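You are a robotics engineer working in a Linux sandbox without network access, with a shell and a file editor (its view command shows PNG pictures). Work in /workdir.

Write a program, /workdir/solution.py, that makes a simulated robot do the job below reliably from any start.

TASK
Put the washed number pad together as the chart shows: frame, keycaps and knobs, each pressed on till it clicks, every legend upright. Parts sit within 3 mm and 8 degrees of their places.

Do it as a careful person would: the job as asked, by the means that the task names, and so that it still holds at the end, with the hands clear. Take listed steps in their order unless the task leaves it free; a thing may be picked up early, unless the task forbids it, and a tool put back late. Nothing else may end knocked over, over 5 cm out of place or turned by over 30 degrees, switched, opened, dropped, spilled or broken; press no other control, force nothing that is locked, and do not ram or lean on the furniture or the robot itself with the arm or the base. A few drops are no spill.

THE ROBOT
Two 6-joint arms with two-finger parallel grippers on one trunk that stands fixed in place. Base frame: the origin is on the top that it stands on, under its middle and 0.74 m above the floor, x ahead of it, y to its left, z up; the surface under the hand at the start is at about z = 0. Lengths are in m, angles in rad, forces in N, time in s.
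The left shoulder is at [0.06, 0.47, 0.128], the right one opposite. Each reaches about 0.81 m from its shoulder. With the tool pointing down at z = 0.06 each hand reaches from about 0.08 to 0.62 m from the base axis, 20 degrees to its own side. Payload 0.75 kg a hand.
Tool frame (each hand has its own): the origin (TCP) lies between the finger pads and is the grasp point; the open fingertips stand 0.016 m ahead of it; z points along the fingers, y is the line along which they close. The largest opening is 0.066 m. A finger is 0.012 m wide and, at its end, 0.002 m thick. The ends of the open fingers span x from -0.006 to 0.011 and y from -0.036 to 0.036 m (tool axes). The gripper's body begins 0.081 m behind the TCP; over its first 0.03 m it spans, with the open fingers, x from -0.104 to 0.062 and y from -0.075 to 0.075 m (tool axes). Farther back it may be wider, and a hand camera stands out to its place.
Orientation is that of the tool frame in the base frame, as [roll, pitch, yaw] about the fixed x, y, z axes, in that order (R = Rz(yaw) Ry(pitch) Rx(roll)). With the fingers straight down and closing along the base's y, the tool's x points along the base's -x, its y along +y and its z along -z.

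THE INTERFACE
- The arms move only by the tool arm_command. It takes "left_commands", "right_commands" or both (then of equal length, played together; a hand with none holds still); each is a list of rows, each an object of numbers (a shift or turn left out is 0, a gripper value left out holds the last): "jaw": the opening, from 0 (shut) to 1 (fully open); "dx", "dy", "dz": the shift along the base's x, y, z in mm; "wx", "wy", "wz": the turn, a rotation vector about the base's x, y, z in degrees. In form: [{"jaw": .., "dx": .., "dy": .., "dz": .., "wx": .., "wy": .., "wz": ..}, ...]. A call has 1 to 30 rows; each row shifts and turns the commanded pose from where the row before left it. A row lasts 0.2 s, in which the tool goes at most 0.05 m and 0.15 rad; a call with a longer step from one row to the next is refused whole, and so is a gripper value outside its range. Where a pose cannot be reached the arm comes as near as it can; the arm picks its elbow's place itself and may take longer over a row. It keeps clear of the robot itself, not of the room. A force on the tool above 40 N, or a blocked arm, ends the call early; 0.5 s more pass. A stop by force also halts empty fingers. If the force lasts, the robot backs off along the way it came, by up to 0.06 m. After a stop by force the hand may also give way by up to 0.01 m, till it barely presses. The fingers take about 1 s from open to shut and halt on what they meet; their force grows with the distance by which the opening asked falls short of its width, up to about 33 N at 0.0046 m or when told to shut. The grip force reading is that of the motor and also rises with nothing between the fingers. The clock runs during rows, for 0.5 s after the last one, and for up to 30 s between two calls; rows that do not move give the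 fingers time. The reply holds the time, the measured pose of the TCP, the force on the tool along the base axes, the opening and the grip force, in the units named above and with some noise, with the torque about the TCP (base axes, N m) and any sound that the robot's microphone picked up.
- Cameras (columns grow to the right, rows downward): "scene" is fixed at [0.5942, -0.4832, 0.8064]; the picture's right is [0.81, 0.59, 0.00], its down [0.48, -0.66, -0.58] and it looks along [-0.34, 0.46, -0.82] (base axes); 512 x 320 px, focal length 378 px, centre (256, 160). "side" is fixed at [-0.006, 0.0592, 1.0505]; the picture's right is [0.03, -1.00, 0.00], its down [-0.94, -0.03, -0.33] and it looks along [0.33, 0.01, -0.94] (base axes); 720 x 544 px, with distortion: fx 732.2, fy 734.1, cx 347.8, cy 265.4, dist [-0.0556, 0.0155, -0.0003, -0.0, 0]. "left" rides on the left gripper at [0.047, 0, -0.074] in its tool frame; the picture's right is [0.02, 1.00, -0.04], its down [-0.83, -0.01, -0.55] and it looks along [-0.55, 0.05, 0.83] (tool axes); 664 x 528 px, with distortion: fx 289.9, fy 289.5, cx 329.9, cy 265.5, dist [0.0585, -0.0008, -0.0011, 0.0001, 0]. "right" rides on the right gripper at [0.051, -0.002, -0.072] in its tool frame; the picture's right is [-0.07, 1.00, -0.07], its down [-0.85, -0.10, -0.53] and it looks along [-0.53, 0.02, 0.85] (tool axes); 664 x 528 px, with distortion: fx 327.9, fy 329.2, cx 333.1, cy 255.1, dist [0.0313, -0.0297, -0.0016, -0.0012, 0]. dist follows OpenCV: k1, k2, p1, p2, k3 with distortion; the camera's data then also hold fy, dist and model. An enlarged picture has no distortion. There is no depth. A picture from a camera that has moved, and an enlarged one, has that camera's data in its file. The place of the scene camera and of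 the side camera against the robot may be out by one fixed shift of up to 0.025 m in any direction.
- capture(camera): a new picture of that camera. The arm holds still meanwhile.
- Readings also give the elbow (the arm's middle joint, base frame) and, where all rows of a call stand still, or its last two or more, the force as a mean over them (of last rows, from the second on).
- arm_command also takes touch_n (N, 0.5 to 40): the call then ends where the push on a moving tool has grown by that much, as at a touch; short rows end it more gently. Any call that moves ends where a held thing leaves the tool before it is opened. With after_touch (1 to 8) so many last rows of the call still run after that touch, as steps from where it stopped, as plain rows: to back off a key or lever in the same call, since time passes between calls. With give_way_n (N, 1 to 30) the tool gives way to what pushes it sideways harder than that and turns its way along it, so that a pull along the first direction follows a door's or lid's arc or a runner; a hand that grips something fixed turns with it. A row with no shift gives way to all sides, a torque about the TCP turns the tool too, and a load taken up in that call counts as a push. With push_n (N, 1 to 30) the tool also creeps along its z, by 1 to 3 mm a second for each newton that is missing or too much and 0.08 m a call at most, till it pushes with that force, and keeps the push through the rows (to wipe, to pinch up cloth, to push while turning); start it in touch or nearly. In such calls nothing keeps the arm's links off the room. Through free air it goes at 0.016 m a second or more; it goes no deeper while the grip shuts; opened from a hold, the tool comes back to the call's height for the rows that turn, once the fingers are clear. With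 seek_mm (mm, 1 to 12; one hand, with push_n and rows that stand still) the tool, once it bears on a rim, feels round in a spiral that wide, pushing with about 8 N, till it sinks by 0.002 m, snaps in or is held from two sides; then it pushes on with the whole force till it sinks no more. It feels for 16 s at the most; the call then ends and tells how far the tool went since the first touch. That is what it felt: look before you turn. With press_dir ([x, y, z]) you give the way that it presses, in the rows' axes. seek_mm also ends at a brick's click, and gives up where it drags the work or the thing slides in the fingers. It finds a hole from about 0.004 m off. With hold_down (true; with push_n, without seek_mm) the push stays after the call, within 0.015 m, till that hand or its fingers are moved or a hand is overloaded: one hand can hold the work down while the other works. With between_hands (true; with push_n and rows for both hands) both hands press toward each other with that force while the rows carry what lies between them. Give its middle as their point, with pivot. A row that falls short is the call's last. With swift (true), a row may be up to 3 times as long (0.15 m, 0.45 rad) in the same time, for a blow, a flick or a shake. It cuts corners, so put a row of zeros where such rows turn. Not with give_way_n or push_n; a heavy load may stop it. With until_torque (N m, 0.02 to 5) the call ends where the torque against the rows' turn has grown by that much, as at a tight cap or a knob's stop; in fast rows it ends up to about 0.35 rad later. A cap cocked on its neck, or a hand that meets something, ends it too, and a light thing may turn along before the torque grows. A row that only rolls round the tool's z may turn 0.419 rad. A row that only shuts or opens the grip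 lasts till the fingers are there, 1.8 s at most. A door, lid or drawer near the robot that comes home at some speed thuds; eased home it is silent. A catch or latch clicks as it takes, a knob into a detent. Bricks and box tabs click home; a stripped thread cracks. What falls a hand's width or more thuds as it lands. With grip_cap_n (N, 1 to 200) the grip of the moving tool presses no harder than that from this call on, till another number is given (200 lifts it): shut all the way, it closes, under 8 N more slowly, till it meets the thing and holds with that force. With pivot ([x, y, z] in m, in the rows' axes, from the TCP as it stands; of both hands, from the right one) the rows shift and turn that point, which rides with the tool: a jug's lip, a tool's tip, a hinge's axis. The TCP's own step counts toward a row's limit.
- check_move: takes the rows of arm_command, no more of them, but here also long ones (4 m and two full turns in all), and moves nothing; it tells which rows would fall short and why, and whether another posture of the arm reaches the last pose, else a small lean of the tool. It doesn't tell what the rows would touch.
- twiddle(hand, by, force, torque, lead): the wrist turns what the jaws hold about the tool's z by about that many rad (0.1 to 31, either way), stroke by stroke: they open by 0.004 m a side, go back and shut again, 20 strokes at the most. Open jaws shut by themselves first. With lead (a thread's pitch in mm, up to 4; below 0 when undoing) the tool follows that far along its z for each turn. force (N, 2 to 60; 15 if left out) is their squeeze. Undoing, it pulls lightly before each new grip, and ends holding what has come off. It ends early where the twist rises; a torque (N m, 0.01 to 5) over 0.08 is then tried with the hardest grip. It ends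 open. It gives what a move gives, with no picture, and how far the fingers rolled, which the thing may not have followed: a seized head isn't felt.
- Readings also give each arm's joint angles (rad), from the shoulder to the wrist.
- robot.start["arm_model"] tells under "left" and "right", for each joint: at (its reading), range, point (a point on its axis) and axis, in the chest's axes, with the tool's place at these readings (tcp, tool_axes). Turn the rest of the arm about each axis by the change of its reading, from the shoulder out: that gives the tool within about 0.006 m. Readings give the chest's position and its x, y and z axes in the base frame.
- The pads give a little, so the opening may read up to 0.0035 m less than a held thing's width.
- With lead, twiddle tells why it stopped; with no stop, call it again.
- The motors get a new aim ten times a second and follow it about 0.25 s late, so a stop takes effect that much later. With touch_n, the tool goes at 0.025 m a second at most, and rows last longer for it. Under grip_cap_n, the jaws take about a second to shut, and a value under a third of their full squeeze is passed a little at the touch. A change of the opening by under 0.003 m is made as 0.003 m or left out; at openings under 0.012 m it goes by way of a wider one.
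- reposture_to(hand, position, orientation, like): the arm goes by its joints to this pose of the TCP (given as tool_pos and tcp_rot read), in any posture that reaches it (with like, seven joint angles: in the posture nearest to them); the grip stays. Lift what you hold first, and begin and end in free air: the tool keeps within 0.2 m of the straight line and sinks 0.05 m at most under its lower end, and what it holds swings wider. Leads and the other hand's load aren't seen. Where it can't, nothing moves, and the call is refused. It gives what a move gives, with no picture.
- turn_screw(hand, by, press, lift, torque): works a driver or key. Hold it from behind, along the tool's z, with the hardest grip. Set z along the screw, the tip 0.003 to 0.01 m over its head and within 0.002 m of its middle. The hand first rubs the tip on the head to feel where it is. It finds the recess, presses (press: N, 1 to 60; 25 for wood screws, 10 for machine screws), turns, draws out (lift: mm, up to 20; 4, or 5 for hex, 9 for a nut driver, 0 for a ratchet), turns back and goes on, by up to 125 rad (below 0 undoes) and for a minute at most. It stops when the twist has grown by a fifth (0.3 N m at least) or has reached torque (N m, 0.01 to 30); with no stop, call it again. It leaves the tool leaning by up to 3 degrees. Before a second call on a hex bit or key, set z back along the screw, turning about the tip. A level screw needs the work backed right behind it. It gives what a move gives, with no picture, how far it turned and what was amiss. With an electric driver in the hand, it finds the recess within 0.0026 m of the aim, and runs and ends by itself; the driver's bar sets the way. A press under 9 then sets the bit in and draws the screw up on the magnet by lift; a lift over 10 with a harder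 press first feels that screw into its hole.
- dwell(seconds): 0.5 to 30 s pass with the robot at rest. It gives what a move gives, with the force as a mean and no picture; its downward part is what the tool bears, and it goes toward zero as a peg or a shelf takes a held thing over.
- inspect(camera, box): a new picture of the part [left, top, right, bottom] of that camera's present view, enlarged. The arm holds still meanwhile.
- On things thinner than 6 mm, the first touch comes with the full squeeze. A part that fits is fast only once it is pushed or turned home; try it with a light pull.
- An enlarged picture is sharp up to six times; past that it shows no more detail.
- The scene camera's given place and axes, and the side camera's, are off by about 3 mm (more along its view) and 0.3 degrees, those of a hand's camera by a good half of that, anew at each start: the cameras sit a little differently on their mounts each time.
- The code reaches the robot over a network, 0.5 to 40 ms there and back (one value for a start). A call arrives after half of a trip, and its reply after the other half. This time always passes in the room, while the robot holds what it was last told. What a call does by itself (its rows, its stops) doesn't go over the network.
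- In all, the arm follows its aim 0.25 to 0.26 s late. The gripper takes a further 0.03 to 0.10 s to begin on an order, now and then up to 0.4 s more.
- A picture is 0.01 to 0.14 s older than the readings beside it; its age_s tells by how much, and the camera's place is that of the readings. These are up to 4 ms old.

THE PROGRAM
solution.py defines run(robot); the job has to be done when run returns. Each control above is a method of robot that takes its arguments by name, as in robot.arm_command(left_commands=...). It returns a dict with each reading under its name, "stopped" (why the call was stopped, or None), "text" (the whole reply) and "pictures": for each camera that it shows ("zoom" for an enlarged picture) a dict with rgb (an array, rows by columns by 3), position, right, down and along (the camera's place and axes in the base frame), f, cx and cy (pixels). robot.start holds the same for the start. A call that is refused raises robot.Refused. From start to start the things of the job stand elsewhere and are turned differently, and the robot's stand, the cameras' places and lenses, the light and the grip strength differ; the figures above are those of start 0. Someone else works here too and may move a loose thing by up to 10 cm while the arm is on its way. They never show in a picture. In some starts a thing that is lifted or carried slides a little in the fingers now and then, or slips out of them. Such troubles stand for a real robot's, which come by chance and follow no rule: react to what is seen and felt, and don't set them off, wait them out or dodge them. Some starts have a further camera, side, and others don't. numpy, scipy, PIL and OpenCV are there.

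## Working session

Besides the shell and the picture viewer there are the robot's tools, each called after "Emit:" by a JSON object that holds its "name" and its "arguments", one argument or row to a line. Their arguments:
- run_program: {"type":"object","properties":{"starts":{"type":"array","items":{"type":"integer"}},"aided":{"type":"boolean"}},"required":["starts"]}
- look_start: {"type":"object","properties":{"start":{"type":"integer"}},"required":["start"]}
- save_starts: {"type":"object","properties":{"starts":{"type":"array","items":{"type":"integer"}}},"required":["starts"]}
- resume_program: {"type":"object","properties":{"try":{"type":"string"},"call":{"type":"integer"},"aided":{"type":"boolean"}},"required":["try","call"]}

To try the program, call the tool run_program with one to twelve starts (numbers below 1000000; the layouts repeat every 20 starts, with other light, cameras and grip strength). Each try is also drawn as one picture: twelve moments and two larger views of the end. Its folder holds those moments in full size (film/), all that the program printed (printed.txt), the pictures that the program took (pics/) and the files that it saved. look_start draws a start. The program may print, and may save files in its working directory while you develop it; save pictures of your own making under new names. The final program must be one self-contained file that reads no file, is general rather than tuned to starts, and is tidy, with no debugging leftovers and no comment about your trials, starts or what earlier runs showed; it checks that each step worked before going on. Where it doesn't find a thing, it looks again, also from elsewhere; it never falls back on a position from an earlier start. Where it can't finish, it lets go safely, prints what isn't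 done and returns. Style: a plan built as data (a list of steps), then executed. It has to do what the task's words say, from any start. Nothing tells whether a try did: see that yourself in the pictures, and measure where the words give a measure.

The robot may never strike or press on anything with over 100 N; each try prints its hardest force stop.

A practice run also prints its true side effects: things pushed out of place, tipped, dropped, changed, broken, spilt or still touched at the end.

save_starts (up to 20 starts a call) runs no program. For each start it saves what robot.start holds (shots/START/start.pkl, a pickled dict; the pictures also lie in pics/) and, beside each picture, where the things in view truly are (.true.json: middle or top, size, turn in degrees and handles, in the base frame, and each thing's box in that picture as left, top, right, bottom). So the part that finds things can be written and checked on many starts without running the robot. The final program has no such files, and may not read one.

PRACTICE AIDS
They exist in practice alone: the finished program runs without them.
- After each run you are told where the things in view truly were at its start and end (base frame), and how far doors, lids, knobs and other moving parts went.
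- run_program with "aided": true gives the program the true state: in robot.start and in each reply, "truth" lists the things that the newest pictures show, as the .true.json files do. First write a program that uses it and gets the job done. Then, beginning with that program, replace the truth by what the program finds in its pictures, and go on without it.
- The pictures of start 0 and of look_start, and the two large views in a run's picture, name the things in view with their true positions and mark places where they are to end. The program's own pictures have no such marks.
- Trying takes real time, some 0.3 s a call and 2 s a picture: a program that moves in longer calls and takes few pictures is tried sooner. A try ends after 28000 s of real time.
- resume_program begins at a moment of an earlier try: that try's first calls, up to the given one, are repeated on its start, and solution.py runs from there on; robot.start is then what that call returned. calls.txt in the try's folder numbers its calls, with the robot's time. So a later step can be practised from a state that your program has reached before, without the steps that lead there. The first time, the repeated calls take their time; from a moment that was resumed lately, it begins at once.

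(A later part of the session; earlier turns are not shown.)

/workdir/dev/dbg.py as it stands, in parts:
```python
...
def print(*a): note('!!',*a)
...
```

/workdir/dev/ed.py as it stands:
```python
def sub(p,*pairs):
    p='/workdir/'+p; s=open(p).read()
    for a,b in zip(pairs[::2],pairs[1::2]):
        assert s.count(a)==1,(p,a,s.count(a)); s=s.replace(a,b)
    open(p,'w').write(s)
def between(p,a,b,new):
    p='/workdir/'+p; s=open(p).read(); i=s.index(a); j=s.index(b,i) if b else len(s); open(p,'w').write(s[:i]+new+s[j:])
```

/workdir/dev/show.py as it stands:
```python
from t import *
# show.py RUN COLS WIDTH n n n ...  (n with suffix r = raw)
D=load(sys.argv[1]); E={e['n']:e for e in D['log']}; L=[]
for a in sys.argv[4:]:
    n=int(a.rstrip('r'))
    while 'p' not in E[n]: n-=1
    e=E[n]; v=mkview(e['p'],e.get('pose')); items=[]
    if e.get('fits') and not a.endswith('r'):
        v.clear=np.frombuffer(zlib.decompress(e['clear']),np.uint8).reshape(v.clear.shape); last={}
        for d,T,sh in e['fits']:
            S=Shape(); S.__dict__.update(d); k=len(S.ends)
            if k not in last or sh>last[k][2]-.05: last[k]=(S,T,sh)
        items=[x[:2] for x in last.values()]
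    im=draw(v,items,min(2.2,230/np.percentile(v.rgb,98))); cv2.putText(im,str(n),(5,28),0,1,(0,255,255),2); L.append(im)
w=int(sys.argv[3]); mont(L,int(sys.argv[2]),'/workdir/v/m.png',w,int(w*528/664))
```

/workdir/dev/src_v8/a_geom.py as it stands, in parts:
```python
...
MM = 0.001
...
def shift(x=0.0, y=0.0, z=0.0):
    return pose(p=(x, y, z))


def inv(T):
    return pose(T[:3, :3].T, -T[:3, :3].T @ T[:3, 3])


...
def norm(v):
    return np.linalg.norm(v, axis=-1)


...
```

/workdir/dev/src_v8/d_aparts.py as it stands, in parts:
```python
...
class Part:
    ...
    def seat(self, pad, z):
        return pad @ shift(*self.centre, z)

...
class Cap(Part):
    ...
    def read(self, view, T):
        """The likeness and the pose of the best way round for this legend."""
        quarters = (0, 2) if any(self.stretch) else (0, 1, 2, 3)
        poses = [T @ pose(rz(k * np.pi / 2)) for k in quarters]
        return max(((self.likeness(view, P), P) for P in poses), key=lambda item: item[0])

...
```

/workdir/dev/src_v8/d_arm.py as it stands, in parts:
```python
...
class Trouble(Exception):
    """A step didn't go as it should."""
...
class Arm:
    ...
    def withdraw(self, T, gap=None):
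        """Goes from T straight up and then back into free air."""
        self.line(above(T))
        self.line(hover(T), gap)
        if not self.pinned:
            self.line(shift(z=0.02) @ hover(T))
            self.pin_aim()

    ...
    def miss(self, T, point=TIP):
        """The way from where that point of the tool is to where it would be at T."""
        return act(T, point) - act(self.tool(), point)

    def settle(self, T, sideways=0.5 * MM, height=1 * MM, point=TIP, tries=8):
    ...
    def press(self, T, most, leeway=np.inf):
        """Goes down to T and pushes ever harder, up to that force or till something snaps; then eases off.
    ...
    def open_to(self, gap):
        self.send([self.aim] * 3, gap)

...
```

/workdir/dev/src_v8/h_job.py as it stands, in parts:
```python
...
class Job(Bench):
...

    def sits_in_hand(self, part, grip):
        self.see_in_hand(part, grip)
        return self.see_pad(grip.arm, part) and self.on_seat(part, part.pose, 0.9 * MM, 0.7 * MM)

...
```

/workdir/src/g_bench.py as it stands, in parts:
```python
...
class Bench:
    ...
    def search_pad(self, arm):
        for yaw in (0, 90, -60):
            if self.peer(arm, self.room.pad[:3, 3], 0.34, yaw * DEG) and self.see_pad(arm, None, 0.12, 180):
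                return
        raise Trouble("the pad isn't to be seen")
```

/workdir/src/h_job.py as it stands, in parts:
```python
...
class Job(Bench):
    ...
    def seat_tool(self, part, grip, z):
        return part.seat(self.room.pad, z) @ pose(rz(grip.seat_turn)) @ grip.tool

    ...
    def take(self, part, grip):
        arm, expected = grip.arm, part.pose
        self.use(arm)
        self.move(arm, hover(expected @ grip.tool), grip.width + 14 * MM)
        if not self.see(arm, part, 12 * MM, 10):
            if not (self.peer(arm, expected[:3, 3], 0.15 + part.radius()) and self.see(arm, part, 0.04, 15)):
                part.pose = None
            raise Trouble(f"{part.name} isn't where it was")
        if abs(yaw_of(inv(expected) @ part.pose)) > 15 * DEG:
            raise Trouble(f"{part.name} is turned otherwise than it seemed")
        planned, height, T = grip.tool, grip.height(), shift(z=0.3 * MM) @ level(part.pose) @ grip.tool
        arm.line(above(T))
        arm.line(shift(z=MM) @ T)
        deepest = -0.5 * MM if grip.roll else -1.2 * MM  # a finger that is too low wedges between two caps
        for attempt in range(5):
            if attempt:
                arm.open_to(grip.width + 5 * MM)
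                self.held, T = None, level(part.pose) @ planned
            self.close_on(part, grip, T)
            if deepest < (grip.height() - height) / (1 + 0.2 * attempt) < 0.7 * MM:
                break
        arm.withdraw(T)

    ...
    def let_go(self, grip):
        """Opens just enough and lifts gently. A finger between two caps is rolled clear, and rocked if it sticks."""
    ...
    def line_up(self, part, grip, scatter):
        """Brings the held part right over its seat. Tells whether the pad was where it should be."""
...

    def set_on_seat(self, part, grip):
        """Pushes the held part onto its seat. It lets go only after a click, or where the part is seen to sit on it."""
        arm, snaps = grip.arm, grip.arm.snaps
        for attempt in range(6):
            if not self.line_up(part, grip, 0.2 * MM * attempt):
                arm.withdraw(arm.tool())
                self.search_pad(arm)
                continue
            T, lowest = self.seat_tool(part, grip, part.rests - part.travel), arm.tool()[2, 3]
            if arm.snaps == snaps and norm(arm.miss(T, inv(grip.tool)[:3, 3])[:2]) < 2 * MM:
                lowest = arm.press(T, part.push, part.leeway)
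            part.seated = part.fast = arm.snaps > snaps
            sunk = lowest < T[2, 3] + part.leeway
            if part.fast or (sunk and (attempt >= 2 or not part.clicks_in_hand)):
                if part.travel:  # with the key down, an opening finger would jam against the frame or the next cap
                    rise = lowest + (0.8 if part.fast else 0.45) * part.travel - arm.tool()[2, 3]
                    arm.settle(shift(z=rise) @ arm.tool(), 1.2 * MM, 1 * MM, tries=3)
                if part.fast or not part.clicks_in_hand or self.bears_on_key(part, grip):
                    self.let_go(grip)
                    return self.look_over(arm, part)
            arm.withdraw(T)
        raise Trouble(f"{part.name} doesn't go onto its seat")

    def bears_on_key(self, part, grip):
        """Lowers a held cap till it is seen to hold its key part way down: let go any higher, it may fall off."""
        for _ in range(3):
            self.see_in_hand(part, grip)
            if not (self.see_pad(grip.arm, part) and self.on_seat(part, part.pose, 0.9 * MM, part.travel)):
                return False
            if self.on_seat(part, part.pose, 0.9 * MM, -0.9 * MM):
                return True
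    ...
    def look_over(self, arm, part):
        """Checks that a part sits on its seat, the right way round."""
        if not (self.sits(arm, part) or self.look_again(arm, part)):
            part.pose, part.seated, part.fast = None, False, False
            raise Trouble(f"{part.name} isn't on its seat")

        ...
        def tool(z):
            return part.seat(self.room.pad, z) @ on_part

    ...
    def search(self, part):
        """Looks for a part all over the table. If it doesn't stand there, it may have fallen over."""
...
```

```bash
cd /workdir; awk '/===== Del/,/===== -/' runs/033_start39/notes.txt | cut -c1-130 | head -42; echo; awk '/===== 3/,/===== 0/' runs/033_start57/notes.txt | cut -c1-130 | sed -n 14,58p; echo;  awk '/===== \+/,/===== Enter/' runs/033_start54/notes.txt | cut -c1-130 | grep -v "find" | head -100 | tail -88
```

```text
[1538] ===== Del t 301.79
[1538] choose left at [405.1 89.7 -10.2] pt [0.0 0.0 4.4] lean 0 cost 0.60 0.92 None
[1541]    see True [2.6 1.1 -0.6 -0.0 0.4 -0.2] share 1.00
[1545]     settle [2.9 -2.1 2.8] -> [0.3 0.1 0.1] [-0.9 -1.2 0.1] 2
[1546]     gap 0.00 15.90
[1547]    see True [-0.3 -1.1 0.7 -0.2 0.5 -0.8] share 0.96
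[1547]    held [-1.3 -0.0 2.6] roll -0.80
[1548]     gap 21.79 21.80
[1549]     settle [0.6 -1.4 1.9] -> [-0.2 0.3 -0.2] [-1.1 -1.2 -0.6] 1
[1550]     gap 0.00 15.20
[1551]    see True [-0.2 0.2 -0.2 -0.1 0.6 0.3] share 0.94
[1551]    held [0.5 -0.1 4.9] roll -0.75
[1556]    see True [-0.1 -0.0 -0.1 0.0 0.5 0.1] share 0.99
[1556]    held [0.5 -0.1 4.9] roll -0.77
[1557]    pad True [-1.0 -0.8 -0.0 -0.0 0.3 0.0] share 0.73
[1558]     settle [-0.4 0.4 0.4] -> [-0.4 0.4 0.4] [0.1 0.0 -0.2] 0
[1559]    see True [-0.0 0.0 -0.0 0.1 0.1 -0.0] share 1.00
[1559]    held [0.5 -0.1 5.0] roll -0.84
[1560]    pad True [0.4 0.6 0.2 -0.2 -0.3 -0.2] share 0.69
[1561]     settle [-0.3 -0.2 -5.8] -> [0.4 0.4 -0.5] [-0.1 0.4 -0.3] 1
[1563]     bear 4 [-0.9 0.2 1.3] F [3.8 0.6 14.4]
[1564]     pressed [-0.8 0.2 1.5] F [3.4 -0.7 5.0] drift [0.1 0.0 0.3 -0.2 -0.0 0.2]
[1565]     settle [0.0 0.0 1.6] -> [0.1 0.2 -0.0] [-0.1 -0.2 0.0] 1
[1566]    see True [0.0 0.0 -0.1 0.1 0.0 0.1] share 1.00
[1566]    held [0.4 -0.1 5.0] roll -0.90
[1567]    pad True [-0.0 -0.7 -0.6 -0.3 0.2 0.0] share 0.70
[1567]   on_seat True [0.2 -0.1 7.2 0.4 -0.5 -0.4]
[1567]   on_seat False [0.2 -0.1 7.2 0.4 -0.5 -0.4]
[1568]     settle [0.2 -0.0 -1.5] -> [-0.1 -0.3 0.2] [0.9 -0.1 0.4] 1
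[1569]    see True [-0.0 0.0 0.0 -0.0 0.0 -0.0] share 0.99
[1569]    held [0.5 -0.1 5.0] roll -0.87
[1570]    pad True [-0.1 -0.0 -0.1 0.1 -0.1 -0.0] share 0.67
[1570]   on_seat True [-0.1 -0.2 5.7 0.7 -0.4 -0.4]
[1570]   on_seat True [-0.1 -0.2 5.7 0.7 -0.4 -0.4]
[1571]     gap 18.70 18.90
[1576]    pad True [-0.3 0.4 0.3 0.3 0.0 0.2] share 0.75
[1577]    see False [0.0 0.0 0.0 0.0 0.0 0.0] share 0.57
[1580]    pad True [0.8 -1.9 0.6 0.1 -0.5 0.1] share 0.84
[1583]    pad True [0.1 0.9 -0.4 -0.9 0.0 -0.0] share 0.82
[1584]    see False [0.0 0.0 0.0 0.0 0.0 0.0] share 0.46
[1587]    pad True [1.0 1.3 -0.6 0.2 0.0 0.1] share 0.82
[1588]    see False [0.0 0.0 0.0 0.0 0.0 0.0] share 0.52

[1436]    pad True [-0.6 -0.3 0.3 0.0 -0.2 -0.1] share 0.82
[1444]     settle [-0.4 0.4 -10.1] -> [-1.1 1.3 -9.7] [2.0 1.2 -0.1] 8
[1446]     bear 4 [2.3 0.8 14.1] F [13.2 -0.8 26.5]
[1447]     pressed [1.9 0.8 14.5] F [23.4 -0.0 10.3] drift [0.1 0.6 0.7 -0.3 -0.1 0.1]
[1454]    see True [0.0 0.2 0.0 0.9 2.9 -0.6] share 0.97
[1454]    held [-0.1 -0.0 4.2] roll -3.22
[1455]    pad True [-0.0 -0.1 0.4 -0.0 0.2 -0.0] share 0.80
[1457]     settle [-0.5 0.5 -3.5] -> [-0.8 -0.6 -3.0] [0.1 0.2 -0.2] 1
[1458]    see True [-0.0 -0.1 0.3 -0.0 0.2 0.1] share 1.00
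[1458]    held [-0.1 0.1 3.8] roll -3.39
[1459]    pad True [0.1 0.1 -0.0 0.1 -0.1 0.1] share 0.83
[1467]     settle [-0.8 -0.6 -9.6] -> [-2.4 -0.2 -6.0] [0.6 1.1 -0.9] 8
[1474]    see True [-0.3 -0.2 -0.2 -0.2 -0.1 0.9] share 1.00
[1474]    held [0.2 0.3 4.1] roll -3.25
[1475]    pad True [-0.0 -0.2 -0.4 -0.2 0.4 -0.0] share 0.83
[1477]     settle [-0.4 1.9 -5.2] -> [-0.2 -1.0 2.5] [0.1 -0.1 0.2] 1
[1478]    see True [0.0 0.0 -0.2 -0.2 -0.1 -0.2] share 1.00
[1478]    held [0.2 0.2 4.2] roll -3.14
[1479]    pad True [-0.2 -0.0 0.3 0.3 -0.4 -0.1] share 0.85
[1482]     settle [0.1 -1.6 -3.2] -> [0.3 -0.1 0.9] [1.0 0.5 0.2] 3
[1484]     bear 4 [0.1 0.2 1.3] F [-17.9 -1.4 5.4]
[1485]     pressed [0.1 0.3 1.3] F [17.1 -1.1 4.0] drift [-0.1 -0.0 0.3 0.1 -0.2 -0.1]
[1488]     settle [0.0 0.0 1.7] -> [0.5 -0.2 -0.9] [-0.1 0.0 -0.1] 3
[1489]    see True [0.0 -0.0 0.0 -0.0 -0.0 0.0] share 1.00
[1489]    held [0.2 0.2 4.2] roll -3.09
[1490]    pad True [0.1 0.2 -0.1 -0.0 0.0 0.1] share 0.82
[1490]   on_seat True [0.0 0.0 8.0 -0.3 -0.0 0.3]
[1490]   on_seat False [0.0 0.0 8.0 -0.3 -0.0 0.3]
[1492]     settle [0.1 -0.0 -2.1] -> [0.1 0.1 -0.0] [0.1 0.2 -0.2] 2
[1493]    see True [0.0 0.0 -0.1 -0.1 -0.2 0.0] share 1.00
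[1493]    held [0.2 0.2 4.3] roll -2.89
[1494]    pad True [-0.1 0.1 0.1 0.0 0.0 -0.0] share 0.81
[1494]   on_seat True [0.0 0.0 5.5 -0.4 -0.1 0.3]
[1494]   on_seat True [0.0 0.0 5.5 -0.4 -0.1 0.3]
[1495]     gap 18.00 17.80
[1499]    pad True [-0.1 -0.2 0.1 0.0 0.0 -0.2] share 0.83
[1500]    see False [0.0 0.0 0.0 0.0 0.0 0.0] share 0.60
[1503]    pad True [1.4 1.7 -0.8 0.3 -0.0 -0.3] share 0.93
[1506]    pad True [-1.1 -0.9 0.3 -0.4 -0.1 0.2] share 0.93
[1507]    see False [0.0 0.0 0.0 0.0 0.0 0.0] share 0.53
[1510]    pad True [-0.8 -0.1 0.3 0.1 -0.0 -0.0] share 0.92
[1511]    see False [0.0 0.0 0.0 0.0 0.0 0.0] share 0.54
[1511] !! 3 isn't on its seat
[1573] stock missing ['2', '3'] s 0.95 unknown [427.2 -29.5] [16.4 367.4] [21.1 580.9] [264.4 613.5] [387.3 607.2] [408.1 571.6] [
[1576]     find 0.31 [-10.1 4.8 0.0 -0.0 0.0 -6.4] h 17.00

[2552]     settle [1.7 -0.5 -1.0] -> [0.0 -0.2 -0.7] [-0.1 0.2 0.8] 4
[2554]     gap 0.00 34.90
[2555]    see True [0.0 1.6 0.1 -0.1 0.3 0.3] share 1.00
[2555]    held [-0.0 -0.3 6.4] roll 5.14
[2563]    see True [-0.1 0.0 1.0 -0.1 0.2 0.1] share 1.00
[2563]    held [0.0 -0.3 5.3] roll 5.21
[2564]    pad True [-1.4 0.4 -1.9 -0.2 0.3 -0.0] share 0.85
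[2567]     settle [-0.5 -1.7 -6.0] -> [-0.4 -1.4 -2.8] [-0.8 0.3 0.1] 1
[2568]    see True [0.0 0.0 -0.5 0.0 0.2 0.1] share 1.00
[2568]    held [-0.0 -0.3 5.8] roll 5.17
[2569]    pad True [0.2 -0.2 0.2 -0.1 0.0 0.0] share 0.86
[2584]     settle [-0.6 -1.6 -8.7] -> [-0.5 -0.8 -6.4] [-3.6 0.5 1.2] 15
[2588]     bear 4 [0.9 0.2 10.8] F [21.3 -1.3 24.3]
[2590]     pressed [0.3 0.1 10.5] F [30.4 -0.8 8.5] drift [0.3 0.6 0.9 0.1 0.4 -0.2]
[2601]    see False [0.0 0.0 0.0 0.0 0.0 0.0] share 0.95
[2601] !! + isn't in the hand as it should be
[2610]     bear 2 [-1.8 0.8 -0.3] F [6.9 -0.9 14.6]
[2612]     pressed [-1.7 0.7 -0.4] F [3.4 0.0 4.3] drift [0.1 0.3 0.5 0.2 -0.2 -0.1]
[2614]     gap 38.40 38.90
[2625]    see True [-1.9 -2.4 -1.8 -0.1 0.4 -0.2] share 1.00
[2629] choose left at [138.1 17.6 -9.3] pt [0.0 0.0 4.4] lean 0 cost 1.57 1.27 None
[2633]    see True [-1.6 -2.2 3.9 -0.1 0.1 -0.1] share 1.00
[2639]     settle [1.7 0.2 -0.3] -> [0.8 -0.1 0.2] [-0.1 -0.2 -0.1] 2
[2641]     gap 0.00 34.90
[2642]    see True [0.5 0.6 1.6 0.0 0.5 -0.1] share 1.00
[2642]    held [-0.3 -0.2 3.0] roll 5.14
[2644]     gap 41.02 41.00
[2650]     settle [0.3 0.2 1.5] -> [-0.2 0.4 0.2] [-0.4 -0.1 -0.3] 6
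[2652]     gap 0.00 34.60
[2653]    see True [0.9 -0.1 -1.2 0.1 0.3 0.1] share 1.00
[2653]    held [-0.6 -0.5 5.6] roll 5.37
[2655]     gap 41.02 40.70
[2661]     settle [0.3 1.0 -1.0] -> [-0.0 0.2 -0.4] [-0.5 -0.0 -0.1] 6
[2663]     gap 0.00 34.60
[2664]    see True [-0.2 0.1 2.0 0.0 0.2 0.1] share 1.00
[2664]    held [0.3 -0.6 5.4] roll 5.65
[2672]    see True [-0.1 -0.0 0.2 0.1 0.0 0.1] share 1.00
[2672]    held [0.3 -0.5 5.2] roll 5.51
[2673]    pad True [0.6 1.8 1.3 0.3 -0.1 0.1] share 0.85
[2677]     settle [0.2 0.8 -4.1] -> [-0.5 3.5 -3.1] [1.3 0.4 -0.2] 3
[2678]    see True [-0.6 0.0 0.4 0.0 5.5 0.4] share 1.00
[2678]    held [0.5 -0.5 4.8] roll 5.49
[2679]    pad True [0.1 -0.4 0.2 0.1 0.1 0.1] share 0.84
[2687]     settle [-0.8 3.0 -9.8] -> [-1.1 1.4 -2.2] [-3.3 -1.2 -0.9] 8
[2689]     bear 4 [2.3 1.3 6.1] F [5.1 6.0 28.9]
[2690]     pressed [2.2 1.2 5.9] F [12.5 2.6 10.4] drift [-0.3 0.6 0.9 -1.0 0.4 0.1]
[2697]    see False [0.0 0.0 0.0 0.0 0.0 0.0] share 0.57
[2697] !! + isn't in the hand as it should be
[2702]     bear 2 [1.1 0.4 3.7] F [1.6 1.4 15.6]
[2703]     pressed [1.2 0.3 3.6] F [1.1 0.6 2.0] drift [-0.0 -0.1 0.2 0.0 0.1 0.1]
[2704]     gap 39.10 39.60
[2709]    see True [-6.5 0.5 1.9 0.5 0.9 4.6] share 1.00
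[2709] choose left at [139.5 113.5 -5.5] pt [0.0 0.0 4.4] lean 0 cost 0.00 1.27 None
[2713]    see True [0.6 -0.8 -1.1 -0.1 0.0 -0.1] share 1.00
[2719]     settle [0.4 -0.1 -1.0] -> [0.2 -0.4 -0.3] [-0.3 0.1 -0.0] 2
[2721]     gap 0.00 35.30
[2722]    see True [-0.2 0.1 1.6 0.2 0.3 -0.5] share 1.00
[2722]    held [-0.3 -0.5 3.0] roll 4.68
[2724]     gap 41.02 41.00
[2728]     settle [0.9 0.1 1.4] -> [-0.1 -0.1 0.1] [-0.8 0.0 -0.1] 4
[2730]     gap 0.00 34.60
[2731]    see True [0.3 0.4 -0.6 0.1 0.2 -0.1] share 1.00
[2731]    held [-0.1 -0.5 4.9] roll 4.80
[2738]    see True [-0.1 -0.1 0.4 0.1 -0.4 0.1] share 1.00
[2738]    held [0.0 -0.4 4.5] roll 4.69
[2739]    pad True [-0.6 -0.5 -0.5 -0.0 -0.0 -0.3] share 0.82
[2740]     settle [-0.4 -0.6 1.2] -> [-0.4 -0.6 1.2] [0.3 0.1 0.0] 0
[2741]    see True [0.0 0.0 -0.0 0.1 -0.1 0.1] share 1.00
[2741]    held [0.0 -0.5 4.6] roll 4.61
[2742]    pad True [0.5 0.2 0.6 -0.0 -0.2 0.0] share 0.87
[2745]     settle [-0.1 -0.9 -4.5] -> [0.5 0.2 0.1] [-0.7 0.2 0.0] 3
[2747]     bear 4 [-0.5 -0.3 0.5] F [5.2 1.1 17.3]
[2748]     pressed [-0.4 -0.3 0.8] F [-5.4 1.4 -2.8] drift [-0.1 -0.0 0.1 -0.2 0.2 -0.1]
[2751]     settle [0.0 0.0 1.6] -> [0.1 0.3 0.0] [-0.2 0.1 0.0] 3
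[2752]    see True [0.0 0.0 0.0 0.1 -0.1 0.0] share 1.00
[2752]    held [0.0 -0.5 4.6] roll 4.53
[2753]    pad True [-0.3 0.1 0.1 0.1 0.1 0.0] share 0.89
[2753]   on_seat True [-0.0 -0.4 6.0 0.3 0.2 -0.0]
[2753]   on_seat True [-0.0 -0.4 6.0 0.3 0.2 -0.0]
[2754]     gap 38.10 38.20
[2763]    pad True [-1.0 0.7 -0.7 -0.2 -0.0 0.4] share 0.85
[2764]    see True [0.3 -5.8 0.3 1.0 -1.7 -3.5] share 0.90
[2764]   on_seat False [0.3 -5.7 8.0 1.0 -1.7 -3.5]
[2768]    pad True [-1.3 -2.9 -0.8 0.0 0.1 -0.7] share 0.79
[2772]    pad True [1.8 2.1 1.2 0.0 -0.6 0.7] share 0.84
[2773]    see True [-1.2 -4.1 2.5 5.3 -1.3 179.0] share 0.98
[2773]   on_seat False [-1.2 -4.1 10.2 5.3 -1.3 179.0]
[2777]    pad True [1.2 -1.2 -0.0 -0.1 0.5 -0.0] share 0.90
```

```bash
cd /workdir; awk '/===== 2/,/===== 3/' runs/033_start57/notes.txt | cut -c1-130 | grep -v find| head -40 | tail -30; echo; awk '/===== 3/,/===== 0/' runs/033_start39/notes.txt | cut -c1-130 | grep -v find | head -40; cd dev; python3 show.py 033_start39 3 530 1560 1567 1570 1576 1577r 1584r
```

```text
[759]    see True [-1.2 -0.4 0.6 0.0 0.0 0.0] share 1.00
[759]    held [0.3 -1.1 5.0] roll -4.57
[764]    see True [-0.0 -0.0 -0.1 0.3 0.1 -0.1] share 1.00
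[764]    held [0.3 -1.0 5.1] roll -4.48
[765]    pad True [-0.0 0.4 -0.2 -0.3 0.0 -0.0] share 0.95
[767]     settle [-1.6 -0.8 -1.9] -> [1.0 1.0 1.8] [0.7 -0.3 0.2] 1
[768]    see True [-0.0 -0.0 -0.1 -0.1 0.1 -0.1] share 1.00
[768]    held [0.4 -1.0 5.2] roll -4.35
[769]    pad True [-0.1 -0.1 0.0 0.1 -0.3 -0.0] share 0.93
[771]     settle [1.1 0.9 -4.4] -> [-0.2 -0.4 0.6] [1.1 -0.0 0.3] 2
[773]     bear 4 [0.4 -0.1 -0.6] F [-0.1 0.9 9.9]
[774]     pressed [0.4 -0.1 -0.4] F [13.1 0.3 3.1] drift [-0.1 -0.1 0.2 -0.1 -0.1 -0.1]
[776]     settle [0.0 0.0 1.5] -> [0.2 0.0 -0.2] [-0.0 -0.1 -0.1] 2
[777]    see True [-0.0 0.2 0.3 0.0 0.2 0.1] share 1.00
[777]    held [0.3 -1.2 4.9] roll -4.17
[778]    pad True [0.2 0.2 0.2 -0.0 -0.1 0.0] share 0.92
[778]   on_seat True [0.1 -0.1 5.1 0.1 0.0 0.2]
[778]   on_seat True [0.1 -0.1 5.1 0.1 0.0 0.2]
[779]     gap 18.00 18.50
[785]    pad True [-2.4 -0.3 -0.4 0.1 0.3 -0.6] share 0.92
[786]    see False [0.0 0.0 0.0 0.0 0.0 0.0] share 0.44
[789]    pad True [1.4 -1.0 -0.3 0.2 -0.0 -0.1] share 0.87
[792]    pad True [-1.9 0.8 0.3 -0.3 0.1 -0.0] share 0.92
[793]    see False [0.0 0.0 0.0 0.0 0.0 0.0] share 0.49
[796]    pad True [1.4 -1.0 0.3 -0.0 0.2 0.0] share 0.94
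[797]    see False [0.0 0.0 0.0 0.0 0.0 0.0] share 0.50
[797] !! 2 isn't on its seat
[861] stock missing ['2'] s 0.95 unknown [428.6 -23.5] [9.0 369.9] [19.7 583.9] [56.9 368.0] [83.0 368.5] [161.4 607.0] [276.8 613
[891] examine 17.00 False
[891] take left -0.57 1.40

[845] ===== 3 t 131.43
[845] choose left at [186.6 213.4 -10.2] pt [0.0 0.0 4.4] lean 0 cost 0.00 1.84 None
[848]    see True [-2.7 2.0 -0.7 -0.2 0.0 -1.6] share 1.00
[851]     settle [-0.3 0.7 -1.6] -> [-0.1 0.5 -0.5] [-0.2 -0.2 -0.1] 1
[852]     gap 0.00 15.50
[853]    see True [0.2 0.5 0.4 -0.0 -0.0 0.0] share 1.00
[853]    held [-0.3 -0.3 4.9] roll 4.68
[858]    see True [-0.0 0.0 -0.1 0.0 0.2 0.1] share 1.00
[858]    held [-0.3 -0.3 4.9] roll 4.66
[859]    pad True [-1.2 0.7 -0.2 0.3 0.4 0.1] share 0.78
[861]     settle [-2.9 -0.5 -0.2] -> [-1.3 0.9 0.1] [-0.3 0.1 0.2] 1
[862]    see True [-0.1 -0.0 0.1 0.0 -0.0 -0.2] share 1.00
[862]    held [-0.3 -0.3 4.8] roll 4.64
[863]    pad True [0.0 0.6 -0.2 0.0 0.0 -0.0] share 0.79
[865]     settle [-1.1 0.4 -6.8] -> [-0.3 -0.2 -1.3] [-0.5 0.0 0.4] 2
[867]     bear 4 [0.1 -0.2 -0.5] F [2.8 -0.7 14.2]
[868]     pressed [0.0 -0.3 -0.2] F [0.9 -0.5 2.9] drift [0.0 -0.2 0.4 0.1 -0.3 -0.2]
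[869]     settle [0.0 0.0 1.5] -> [0.3 -0.2 0.3] [-0.0 -0.1 -0.0] 1
[870]    see True [0.2 0.0 -0.3 0.1 -0.2 -0.1] share 1.00
[870]    held [-0.4 -0.3 5.1] roll 4.53
[871]    pad True [-0.1 -0.3 0.2 0.1 0.1 0.1] share 0.76
[871]   on_seat True [0.7 0.1 4.3 0.1 -0.4 -0.4]
[871]   on_seat True [0.7 0.1 4.3 0.1 -0.4 -0.4]
[872]     gap 18.70 18.50
[877]    pad True [-0.5 2.0 0.1 -0.2 -0.0 0.6] share 0.81
[878]    see False [0.0 0.0 0.0 0.0 0.0 0.0] share 0.55
[881]    pad True [0.9 -1.1 0.5 0.4 -0.6 -0.1] share 0.82
[884]    pad True [0.1 0.9 -0.0 -0.4 0.0 0.0] share 0.82
[885]    see False [0.0 0.0 0.0 0.0 0.0 0.0] share 0.52
[888]    pad True [1.0 0.8 -0.9 0.1 0.0 -0.1] share 0.84
[889]    see False [0.0 0.0 0.0 0.0 0.0 0.0] share 0.52
[889] !! 3 isn't on its seat
[951] stock missing ['3'] s 1.01 unknown [266.9 30.4] [342.3 9.4] [2.3 371.8] [27.0 369.0] [85.3 372.7]
[971] examine 17.95 False
[972] take left -0.57 2.37
[976]    see True [-1.2 10.8 0.0 -0.0 0.0 -0.2] share 0.72
[990]     settle [1.6 0.6 -2.4] -> [0.9 1.0 -1.0] [-0.1 -0.2 1.0] 10
[992]     gap 0.00 0.00
[992] !! the fingers missed 3
[1062] stock missing ['3'] s 1.01 unknown [271.9 18.8] [342.7 9.9] [4.6 368.6] [26.5 368.8] [93.7 374.3]
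```

View /workdir/v/m.png

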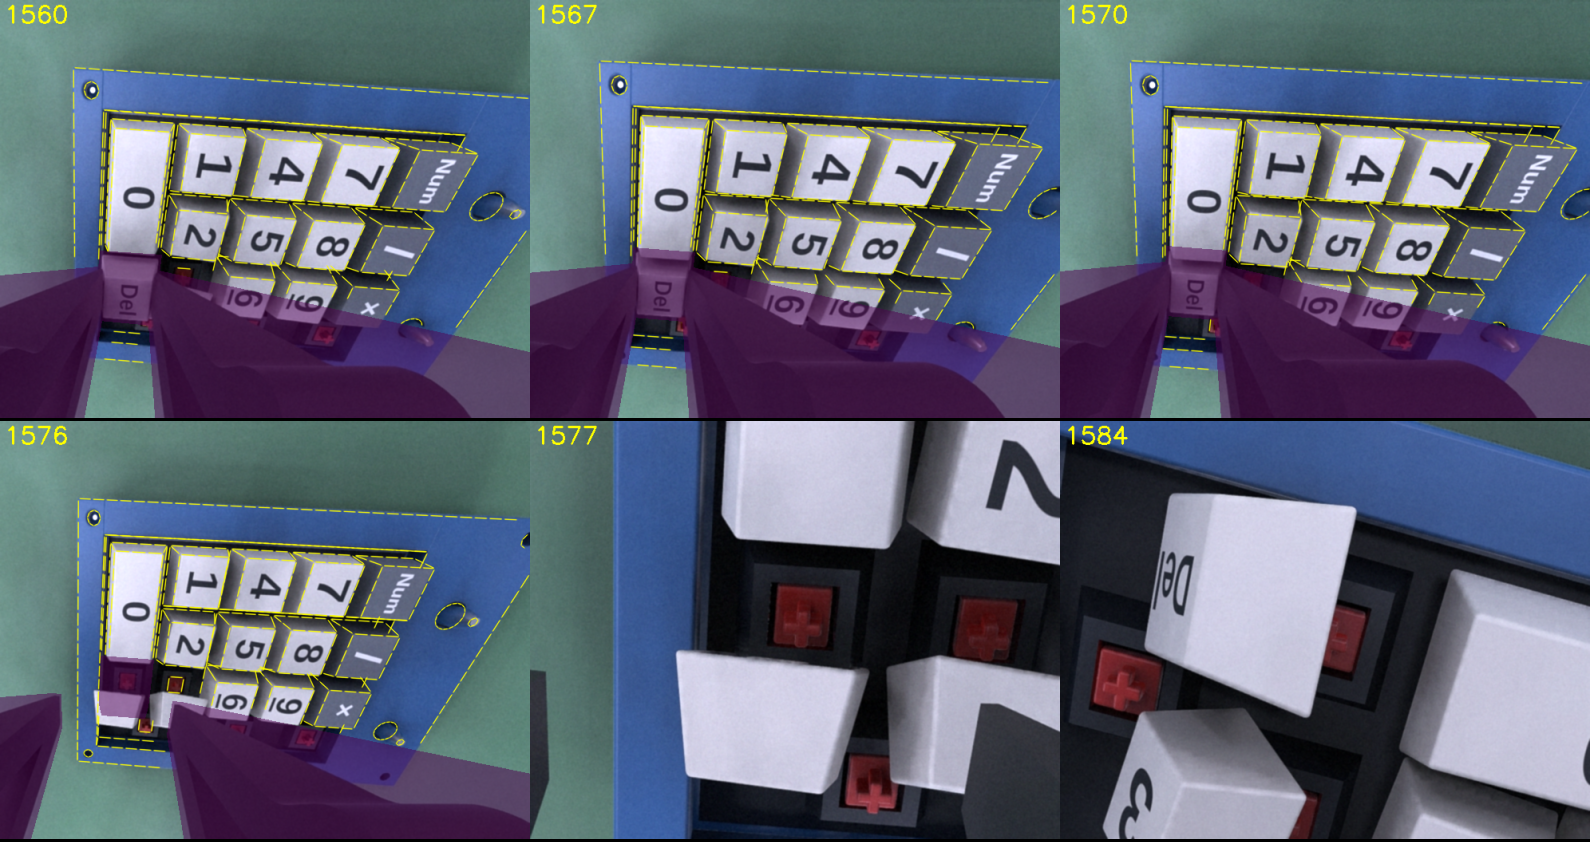

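```bash
cd /workdir/dev; cat > s10.py <<'E'
import sys,glob,re,numpy as np
rows=[]
for g in sys.argv[1:]:
  for r in sorted(glob.glob('/workdir/runs/'+g)):
    txt=open(r+'/notes.txt').read(); bad=False
    for sec in txt.split('===== ')[1:]:
        name=sec.split(' t ')[0]
        if name in('frame','check') or 'knob' in name or bad: continue
        held=None; snap=False; k=0; B=[]; stop=''
        for l in sec.split('\n'):
            m=re.search(r'choose (.).*lean (-?\d+)',l)
            if m: arm,lean=m[1],int(m[2])
            m=re.search(r'held \[(.*)\] roll (\S+)',l)
            if m: held=list(map(float,m[1].split()))+[float(m[2])]
            if 'snap' in l: snap=True
            if 'arm_command' in l and 'arm_command None' not in l: stop='S'
            m=re.search(r'bear (\d+) \[(.*?)\] F \[(.*?)\]',l)
            if m: B.append([int(m[1])]+list(map(float,m[2].split()+m[3].split())))
            if 'pressed' in l:
                if held and B and B[0][0]!=2: rows.append(dict(run=r[-11:].replace('_start',' '),n=int(l[1:l.index(']')]),name=name,k=k,held=held,B=np.array(B),snap=snap,stop=stop,arm=arm,lean=lean)); k+=1
                B=[]; snap=False; held=None; stop=''
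            if 'on_seat' in l: held=None
            if "isn't on its seat" in l: bad=True
if __name__=='__main__':
    R=[r for r in rows if r['snap'] or r['B'][-1,0]>9]
    print(len(R),sum(r['snap'] for r in R))
    for r in R:
        if not r['snap']: print(r['run'],r['n'],r['name'],r['k'],r['arm'],r['lean'],r['held'],r['B'][-1,:4],r['B'][:,6].max(),r['stop'],'others',int(np.median([x['B'][-1,0] for x in R if x['run']==r['run'] and x['snap']])))
    T=[r for r in R if r['name'] in('8','9','5','6','2','3','Del') and r['k']==0]
    for lo,hi in((0,2),(2,3.5),(3.5,4.5),(4.5,5.5),(5.5,12)):
        S=[r['snap'] for r in T if lo<=abs(r['held'][3])<hi]; print(lo,hi,len(S),sum(S))
E
python3 s10.py '02[89]*' '03[012]*'
```

```text
452 377
030 39 393 8 0 r 10 [0.2, 0.1, 4.3, 5.33] [19.   0.1 -0.5  0.9] 31.9 S others 16
030 39 713 2 0 r -18 [0.4, -0.9, 4.9, -4.51] [29.  -0.2  0.6  0.6] 28.4  others 16
030 39 729 2 1 r -18 [0.4, -1.0, 4.9, -4.26] [19.   0.   0.6  0.4] 26.5 S others 16
030 39 751 2 2 r -18 [0.3, -0.7, 5.1, -4.05] [24.  -0.2  0.6  0.1] 30.0 S others 16
030 39 794 2 4 r -18 [0.3, -0.9, 5.0, -3.36] [29.  -0.5  0.4  0.7] 34.9  others 16
030 39 1023 + 0 r 0 [0.5, 0.2, 3.2, -6.25] [29.  -0.4  0.2 -0.5] 30.6  others 16
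030 39 1041 + 1 r 0 [0.4, 0.1, 3.3, -6.38] [19.   0.3  0.1 -0.2] 22.6 S others 16
030 39 1062 + 2 r 0 [0.4, 0.1, 3.3, -5.76] [24.   0.3  0.  -0.3] 24.7 S others 16
030 39 1138 Enter 1 l 0 [-0.5, 0.1, 5.8, -2.33] [29.  -0.1 -0.5  0.2] 34.6  others 16
030 39 1156 Enter 2 l 0 [-0.5, 0.0, 5.9, -2.3] [29.  -0.  -0.4 -0. ] 31.5  others 16
030 41 370 9 0 r 0 [-0.2, -0.0, 3.0, 5.03] [29.  -0.5 -0.3 -0.1] 32.5  others 14
030 41 388 9 1 r 0 [-0.2, -0.0, 3.1, 4.87] [29.  -0.3 -0.1 -0.2] 31.2  others 14
030 41 410 9 2 r 0 [-0.2, -0.0, 3.2, 4.57] [29.  -0.3 -0.3  0.3] 33.1  others 14
030 41 610 2 0 l -10 [0.3, 1.0, 4.9, -4.59] [19.  -0.1  0.9  0.5] 32.9 S others 14
030 41 819 Del 0 r 0 [0.2, -0.8, 2.8, -4.63] [29.  -0.2 -0.6  0. ] 35.6  others 14
030 41 837 Del 1 r 0 [0.3, -0.8, 2.7, -4.02] [29.   0.2 -0.3  0.3] 30.8  others 14
030 41 855 Del 2 r 0 [0.3, -0.8, 2.8, -3.64] [29.  -0.1 -0.2  1. ] 35.4  others 14
030 43 380 x 0 r 0 [-0.4, 0.2, 4.1, 0.26] [24.  -0.4 -0.9  0.2] 31.7 S others 14
030 43 561 9 0 r 0 [0.3, -0.1, 3.1, 5.02] [29.  -0.2 -0.8 -0.3] 36.4  others 14
030 43 580 9 1 r 0 [0.5, -0.1, 2.9, 4.76] [29.  -0.2 -0.5  0.2] 34.2  others 14
030 43 599 9 2 r 0 [0.5, -0.0, 2.9, 4.65] [29.  -0.  -0.8 -0.3] 28.5  others 14
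030 43 927 3 0 r 0 [0.4, 0.3, 3.2, -5.0] [24.  -0.1 -0.4  1.1] 31.1 S others 14
030 43 1028 Del 0 r 0 [-1.1, -0.5, 5.8, -4.66] [29.  1. -1. -0.] 32.9  others 14
030 43 1168 - 0 r 0 [-2.6, 0.4, 6.5, -0.26] [24.   0.6 -0.6 -1.3] 28.4 S others 14
030 43 1265 Enter 0 r 0 [-0.6, -0.2, 3.5, 5.02] [29.   0.4 -0.7  1. ] 34.9  others 14
030 43 1296 Enter 2 r 0 [-0.1, 0.4, 5.7, -3.13] [24.  -0.4 -0.7  1. ] 29.4 S others 14
030 43 1320 Enter 3 r 0 [-0.1, 0.3, 5.6, -3.1] [24.  -0.3 -0.7  1.3] 28.6 S others 14
030 44 514 5 0 r 0 [0.3, -0.1, 3.0, -4.19] [24.   0.9 -0.3 -0. ] 21.4 S others 14
030 44 643 6 0 r 0 [0.4, -0.3, 3.1, -4.38] [24.  -0.2 -0.2 -1.1] 29.4 S others 14
030 44 667 6 1 r 0 [0.4, -0.3, 3.1, -4.09] [29.   0.6  1.2  0.1] 31.6  others 14
030 44 865 Del 0 l 0 [-0.3, 0.3, 3.9, 0.79] [24.  -0.5  0.3  0.7] 30.9 S others 14
030 44 887 Del 1 l 0 [-0.3, 0.3, 4.0, 0.83] [29.  -0.6  0.5  1.2] 30.4  others 14
030 44 907 Del 2 l 0 [-0.4, 0.5, 4.3, 0.65] [29.  -0.7  0.3  0.2] 30.8  others 14
030 44 1097 + 1 r 0 [0.1, 0.4, 2.4, 5.46] [24.   1.1  0.4  0.5] 29.9 S others 14
030 44 1131 + 2 r 0 [0.1, 0.4, 2.4, 5.12] [29.  -0.3  0.5  0.1] 30.8  others 14
030 44 1170 + 3 r 0 [-1.2, 0.4, 3.6, 5.13] [29.   0.8  0.9 -1.4] 30.1  others 14
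030 44 1280 Enter 0 r 0 [0.3, 0.2, 3.9, -4.37] [24.   0.4  0.1  0.9] 26.1 S others 14
030 52 559 6 0 r 0 [0.1, -0.2, 3.2, 4.04] [29.   0.7  0.1 -0. ] 27.7  others 14
030 57 414 9 2 r 0 [-0.7, -0.4, 2.8, -5.19] [24.  -0.3 -0.7 -0.5] 32.5 S others 14
030 57 667 3 1 l 0 [0.5, 0.1, 2.9, 5.07] [19.   1.6  0.9  1. ] 27.9 S others 14
030 57 785 Del 1 r 0 [-1.1, -0.4, 3.5, -4.86] [24.  -0.4  0.  -0.4] 23.4 S others 14
030 57 806 Del 2 r 0 [-1.1, -0.4, 3.6, -4.62] [24.  -0.1 -0.2 -0.7] 26.2 S others 14
030 57 949 Enter 0 r -10 [-0.1, -0.2, 3.8, 3.55] [24.  -0.9  0.1 -0.6] 27.8 S others 14
030 57 970 Enter 1 r -10 [-0.5, -0.2, 4.3, 3.42] [19.   0.   0.   0.7] 22.0 S others 14
030 57 991 Enter 2 r -10 [-0.6, -0.2, 4.5, 3.28] [29.   0.1 -0.1  0. ] 27.0  others 14
031 40 329 / 0 l 0 [-0.3, 0.2, 4.6, 0.03] [29.   0.9  1.6  1.2] 24.3  others 19
031 40 758 4 0 l 26 [-0.4, 0.8, 7.6, -4.11] [29.   0.5 -0.5 -1.4] 29.7  others 19
031 40 907 1 0 r 0 [0.2, 0.2, 3.8, -0.28] [19.   0.4 -0.6  1.3] 24.2 S others 19
031 42 757 3 0 l 0 [0.1, 0.3, 3.6, -4.8] [24.  -0.  -0.4 -0.4] 29.7 S others 14
031 42 775 3 1 l 0 [0.1, 0.2, 3.5, -4.53] [19.   0.3 -0.4 -0.2] 24.9 S others 14
031 42 796 3 2 l 0 [0.1, 0.2, 3.5, -4.17] [29.  -0.4 -0.3  0. ] 30.7  others 14
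031 46 708 2 0 l 0 [0.2, 0.9, 4.2, -4.6] [29.   0.  -0.1  0.3] 30.2  others 14
031 46 726 2 1 l 0 [0.2, 0.8, 4.3, -4.38] [29.  -0.  -0.4  0.3] 31.0  others 14
031 46 744 2 2 l 0 [0.1, 0.9, 4.3, -4.08] [24.   0.3 -0.   0.5] 23.6 S others 14
031 46 879 Del 0 r 0 [-0.2, 0.1, 6.4, 3.78] [24.  -0.3 -0.1  0.2] 27.7 S others 14
031 46 901 Del 1 r 0 [-0.2, 0.1, 6.5, 3.76] [29.  -0.2 -0.1  0.3] 27.6  others 14
031 46 920 Del 2 r 0 [-0.2, 0.1, 6.5, 3.66] [29.  -0.1 -0.   0.1] 31.7  others 14
031 48 655 3 0 r 10 [0.3, -0.3, 4.9, -4.35] [19.  -0.4  0.5  0.6] 17.2 S others 19
031 48 855 + 0 r 0 [-0.7, -0.1, 3.7, 4.42] [29.  -0.   0.4  1.1] 27.1  others 19
031 48 929 Enter 0 r 0 [0.3, 0.7, 3.4, -5.5] [29.  -0.6  0.1 -0.2] 26.5  others 19
031 50 554 6 0 l 0 [0.2, -0.4, 3.8, 4.85] [19.   0.1  0.2  1. ] 24.1 S others 14
032 53 789 - 0 r -18 [-0.7, 0.2, 5.2, -0.26] [19.   0.2 -0.8 -1.2] 21.4 S others 14
032 54 647 8 0 l 0 [-1.5, 0.2, 4.7, 2.6] [19.   0.1 -0.   1.4] 34.1 S others 11
032 54 666 8 1 l 0 [-1.5, 0.2, 4.7, 2.55] [19.  -0.1 -0.4  1.1] 35.3 S others 11
032 54 685 8 2 l 0 [-1.5, 0.2, 4.7, 2.47] [24.   0.1 -0.4  0.7] 31.7 S others 11
032 55 390 8 0 l 0 [-0.3, -0.2, 3.8, -4.85] [24.  -0.  -0.9  0.5] 29.4 S others 14
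032 55 414 8 1 l 0 [-0.3, -0.1, 3.7, -4.68] [29.  -0.3 -0.5 -0.2] 31.7  others 14
032 63 1113 - 0 r 0 [1.6, 0.2, 2.0, -0.92] [29.  -0.1 -1.2  0. ] 32.0  others 19
032 63 1134 - 1 r 0 [1.8, 0.2, 1.7, -1.12] [29.  -0.6 -0.6  0. ] 27.2  others 19
032 63 1151 - 2 r 0 [1.6, 0.2, 2.0, -1.25] [24.  -0.3 -0.8 -1.1] 29.6 S others 19
032 65 968 - 0 r 0 [1.9, 0.1, 1.0, 0.98] [19.  -0.1  0.2 -0.1] 30.5 S others 14
032 65 988 - 1 r 0 [1.8, 0.1, 1.1, 1.04] [24.  -0.1  0.1 -0.6] 33.7 S others 14
032 65 1010 - 2 r 0 [1.8, 0.1, 1.1, 1.02] [24.  -0.5  0.3 -0.6] 35.0 S others 14
032 77 345 7 0 r 0 [0.1, -1.3, 3.8, -0.47] [29.   3.6  1.4  0.9] 29.4  others 14
032 77 853 Del 0 r 0 [0.5, -0.3, 3.7, -4.85] [24.  -0.6  0.1 -1.6] 29.4 S others 14
0 2 3 2
2 3.5 3 2
3.5 4.5 30 25
4.5 5.5 107 94
5.5 12 9 9
```

```bash
cd /workdir; cp dev/src_v8/h_job.py src/h_job.py; cd dev; cat > e_.py <<'E'
from ed import *
between('src/h_job.py', '    def set_on_seat(', '    def sits_in_hand(', '''    def set_on_seat(self, part, grip):
        """Pushes the held part onto its seat. It lets go only after a click, or where the part has sunk onto it.

        A loose cap is easily dragged off its stem, so one that won't click is first taken afresh a few times.
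        """
        arm, snaps, duds = grip.arm, grip.arm.snaps, 0
        for attempt in range(6):
            if not self.line_up(part, grip, 0.2 * MM * attempt):
                arm.withdraw(arm.tool())
                self.search_pad(arm)
                continue
            T, lowest = self.seat_tool(part, grip, part.rests - part.travel), arm.tool()[2, 3]
            if arm.snaps == snaps and norm(arm.miss(T, inv(grip.tool)[:3, 3])[:2]) < 2 * MM:
                lowest = arm.press(T, part.push, part.leeway)
            part.seated = part.fast = arm.snaps > snaps
            sunk = lowest < T[2, 3] + part.leeway
            if part.fast or (sunk and (part.failures >= self.TRIES / 2 or not part.clicks_in_hand)):
                if part.travel:  # with the key down, an opening finger would jam against the frame or the next cap
                    rise = lowest + (0.8 if part.fast else 0.5) * part.travel - arm.tool()[2, 3]
                    arm.settle(shift(z=rise) @ arm.tool(), 1.2 * MM, 1 * MM, tries=3)
                if part.fast or not part.clicks_in_hand or self.sits_in_hand(part, grip):
                    self.let_go(grip)
                    return self.look_over(arm, part)
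            arm.withdraw(T)
            duds += sunk
            if duds == 2:
                raise Trouble(f"{part.name} doesn't click in this grip")
        raise Trouble(f"{part.name} doesn't go onto its seat")

''')
sub('src/h_job.py', '''        for attempt in range(5):
            if attempt:
                arm.open_to(grip.width + 5 * MM)''', '''        highest = (0.7 + min(part.failures, 2)) * MM
        for attempt in range(5):
            if attempt:
                arm.open_to(grip.width + 5 * MM)''', '/ (1 + 0.2 * attempt) < 0.7 * MM:', '/ (1 + 0.2 * attempt) < highest:')
E
PYTHONPATH=. python3 e_.py; cd ..; bash mk.sh; diff -r dev/src_v8 src; awk '/===== \+/,/===== Enter/' runs/033_start54/notes.txt | cut -c1-130 | head -12; cd dev; python3 show.py 033_start54 3 530 2564 2569 2601r 2673 2679 2697r
```

```text
diff -r dev/src_v8/g_bench.py src/g_bench.py
74,75c74,75
<             q = arm.ik(T)
<             if arm.reaches(q) and self.room.clearances(arm, q)[:2].min() > margin and T[0, 3] > -0.02:
---
>             q, in_free_air = arm.ik(T), T[0, 3] > -0.02 and act(T, HAND)[:, 2].min() > self.room.table + 0.044
>             if in_free_air and arm.reaches(q) and self.room.clearances(arm, q)[:2].min() > margin:
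192,193c192,194
<         self.unknown = [place for place in places if self.room_round(place[None], None) > 3 * MM and place[0] > -0.01
<                         and min(room.from_chart(place), *(room.from_robot(arm, place) for arm in self.arms)) > 0.01]
---
>         self.unknown = [place for place in places if self.room_round(place[None], None) > 3 * MM
>                         and min(place[0] + 0.02, room.from_chart(place), room.from_walls(place) - 0.02,
>                                 *(room.from_robot(arm, place) for arm in self.arms)) > 0.01]
diff -r dev/src_v8/h_job.py src/h_job.py
168a169
>         highest = (0.7 + min(part.failures, 2)) * MM
174c175
<             if deepest < (grip.height() - height) / (1 + 0.2 * attempt) < 0.7 * MM:
---
>             if deepest < (grip.height() - height) / (1 + 0.2 * attempt) < highest:
259,260c260,264
<         """Pushes the held part onto its seat. It lets go only after a click, or where the part is seen to sit on it."""
<         arm, snaps = grip.arm, grip.arm.snaps
---
>         """Pushes the held part onto its seat. It lets go only after a click, or where the part has sunk onto it.
> 
>         A loose cap is easily dragged off its stem, so one that won't click is first taken afresh a few times.
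>         """
>         arm, snaps, duds = grip.arm, grip.arm.snaps, 0
271c275
<             if part.fast or (sunk and (attempt >= 2 or not part.clicks_in_hand)):
---
>             if part.fast or (sunk and (part.failures >= self.TRIES / 2 or not part.clicks_in_hand)):
273c277
<                     rise = lowest + (0.8 if part.fast else 0.55) * part.travel - arm.tool()[2, 3]
---
>                     rise = lowest + (0.8 if part.fast else 0.5) * part.travel - arm.tool()[2, 3]
278a283,285
>             duds += sunk
>             if duds == 2:
>                 raise Trouble(f"{part.name} doesn't click in this grip")
[2527] ===== + t 513.72
[2528]    check_move None ["left hand would fall short: row 15 (row 15: the arm would meet the robot's body; short by 0.025 m and 
[2529]    check_move None ["left hand would fall short: row 16, 17 (row 16: the arm would meet the robot's body; short by 0.024 m 
[2530]    check_move None ["left hand would fall short: row 16, 17 (row 16: the arm would meet the robot's body; short by 0.024 m 
[2531]    check_move None ["left hand would fall short: row 16, 17 (row 16: the arm would meet the robot's body; short by 0.024 m 
[2535] choose right at [26.2 -99.2 -7.4] pt [0.0 0.0 5.7] lean 18 cost 1.84 3.60 None
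[2539]    see True [0.2 1.7 -1.9 -0.1 0.0 -0.2] share 1.00
[2543]     settle [-0.5 -0.6 -0.4] -> [-0.5 -0.6 -0.4] [-0.1 0.2 0.2] 0
[2545]     gap 0.00 34.60
[2546]    see True [0.2 1.3 -0.1 -0.0 0.1 0.7] share 1.00
[2546]    held [-0.7 -0.3 6.7] roll 5.16
[2548]     gap 41.02 40.70
```

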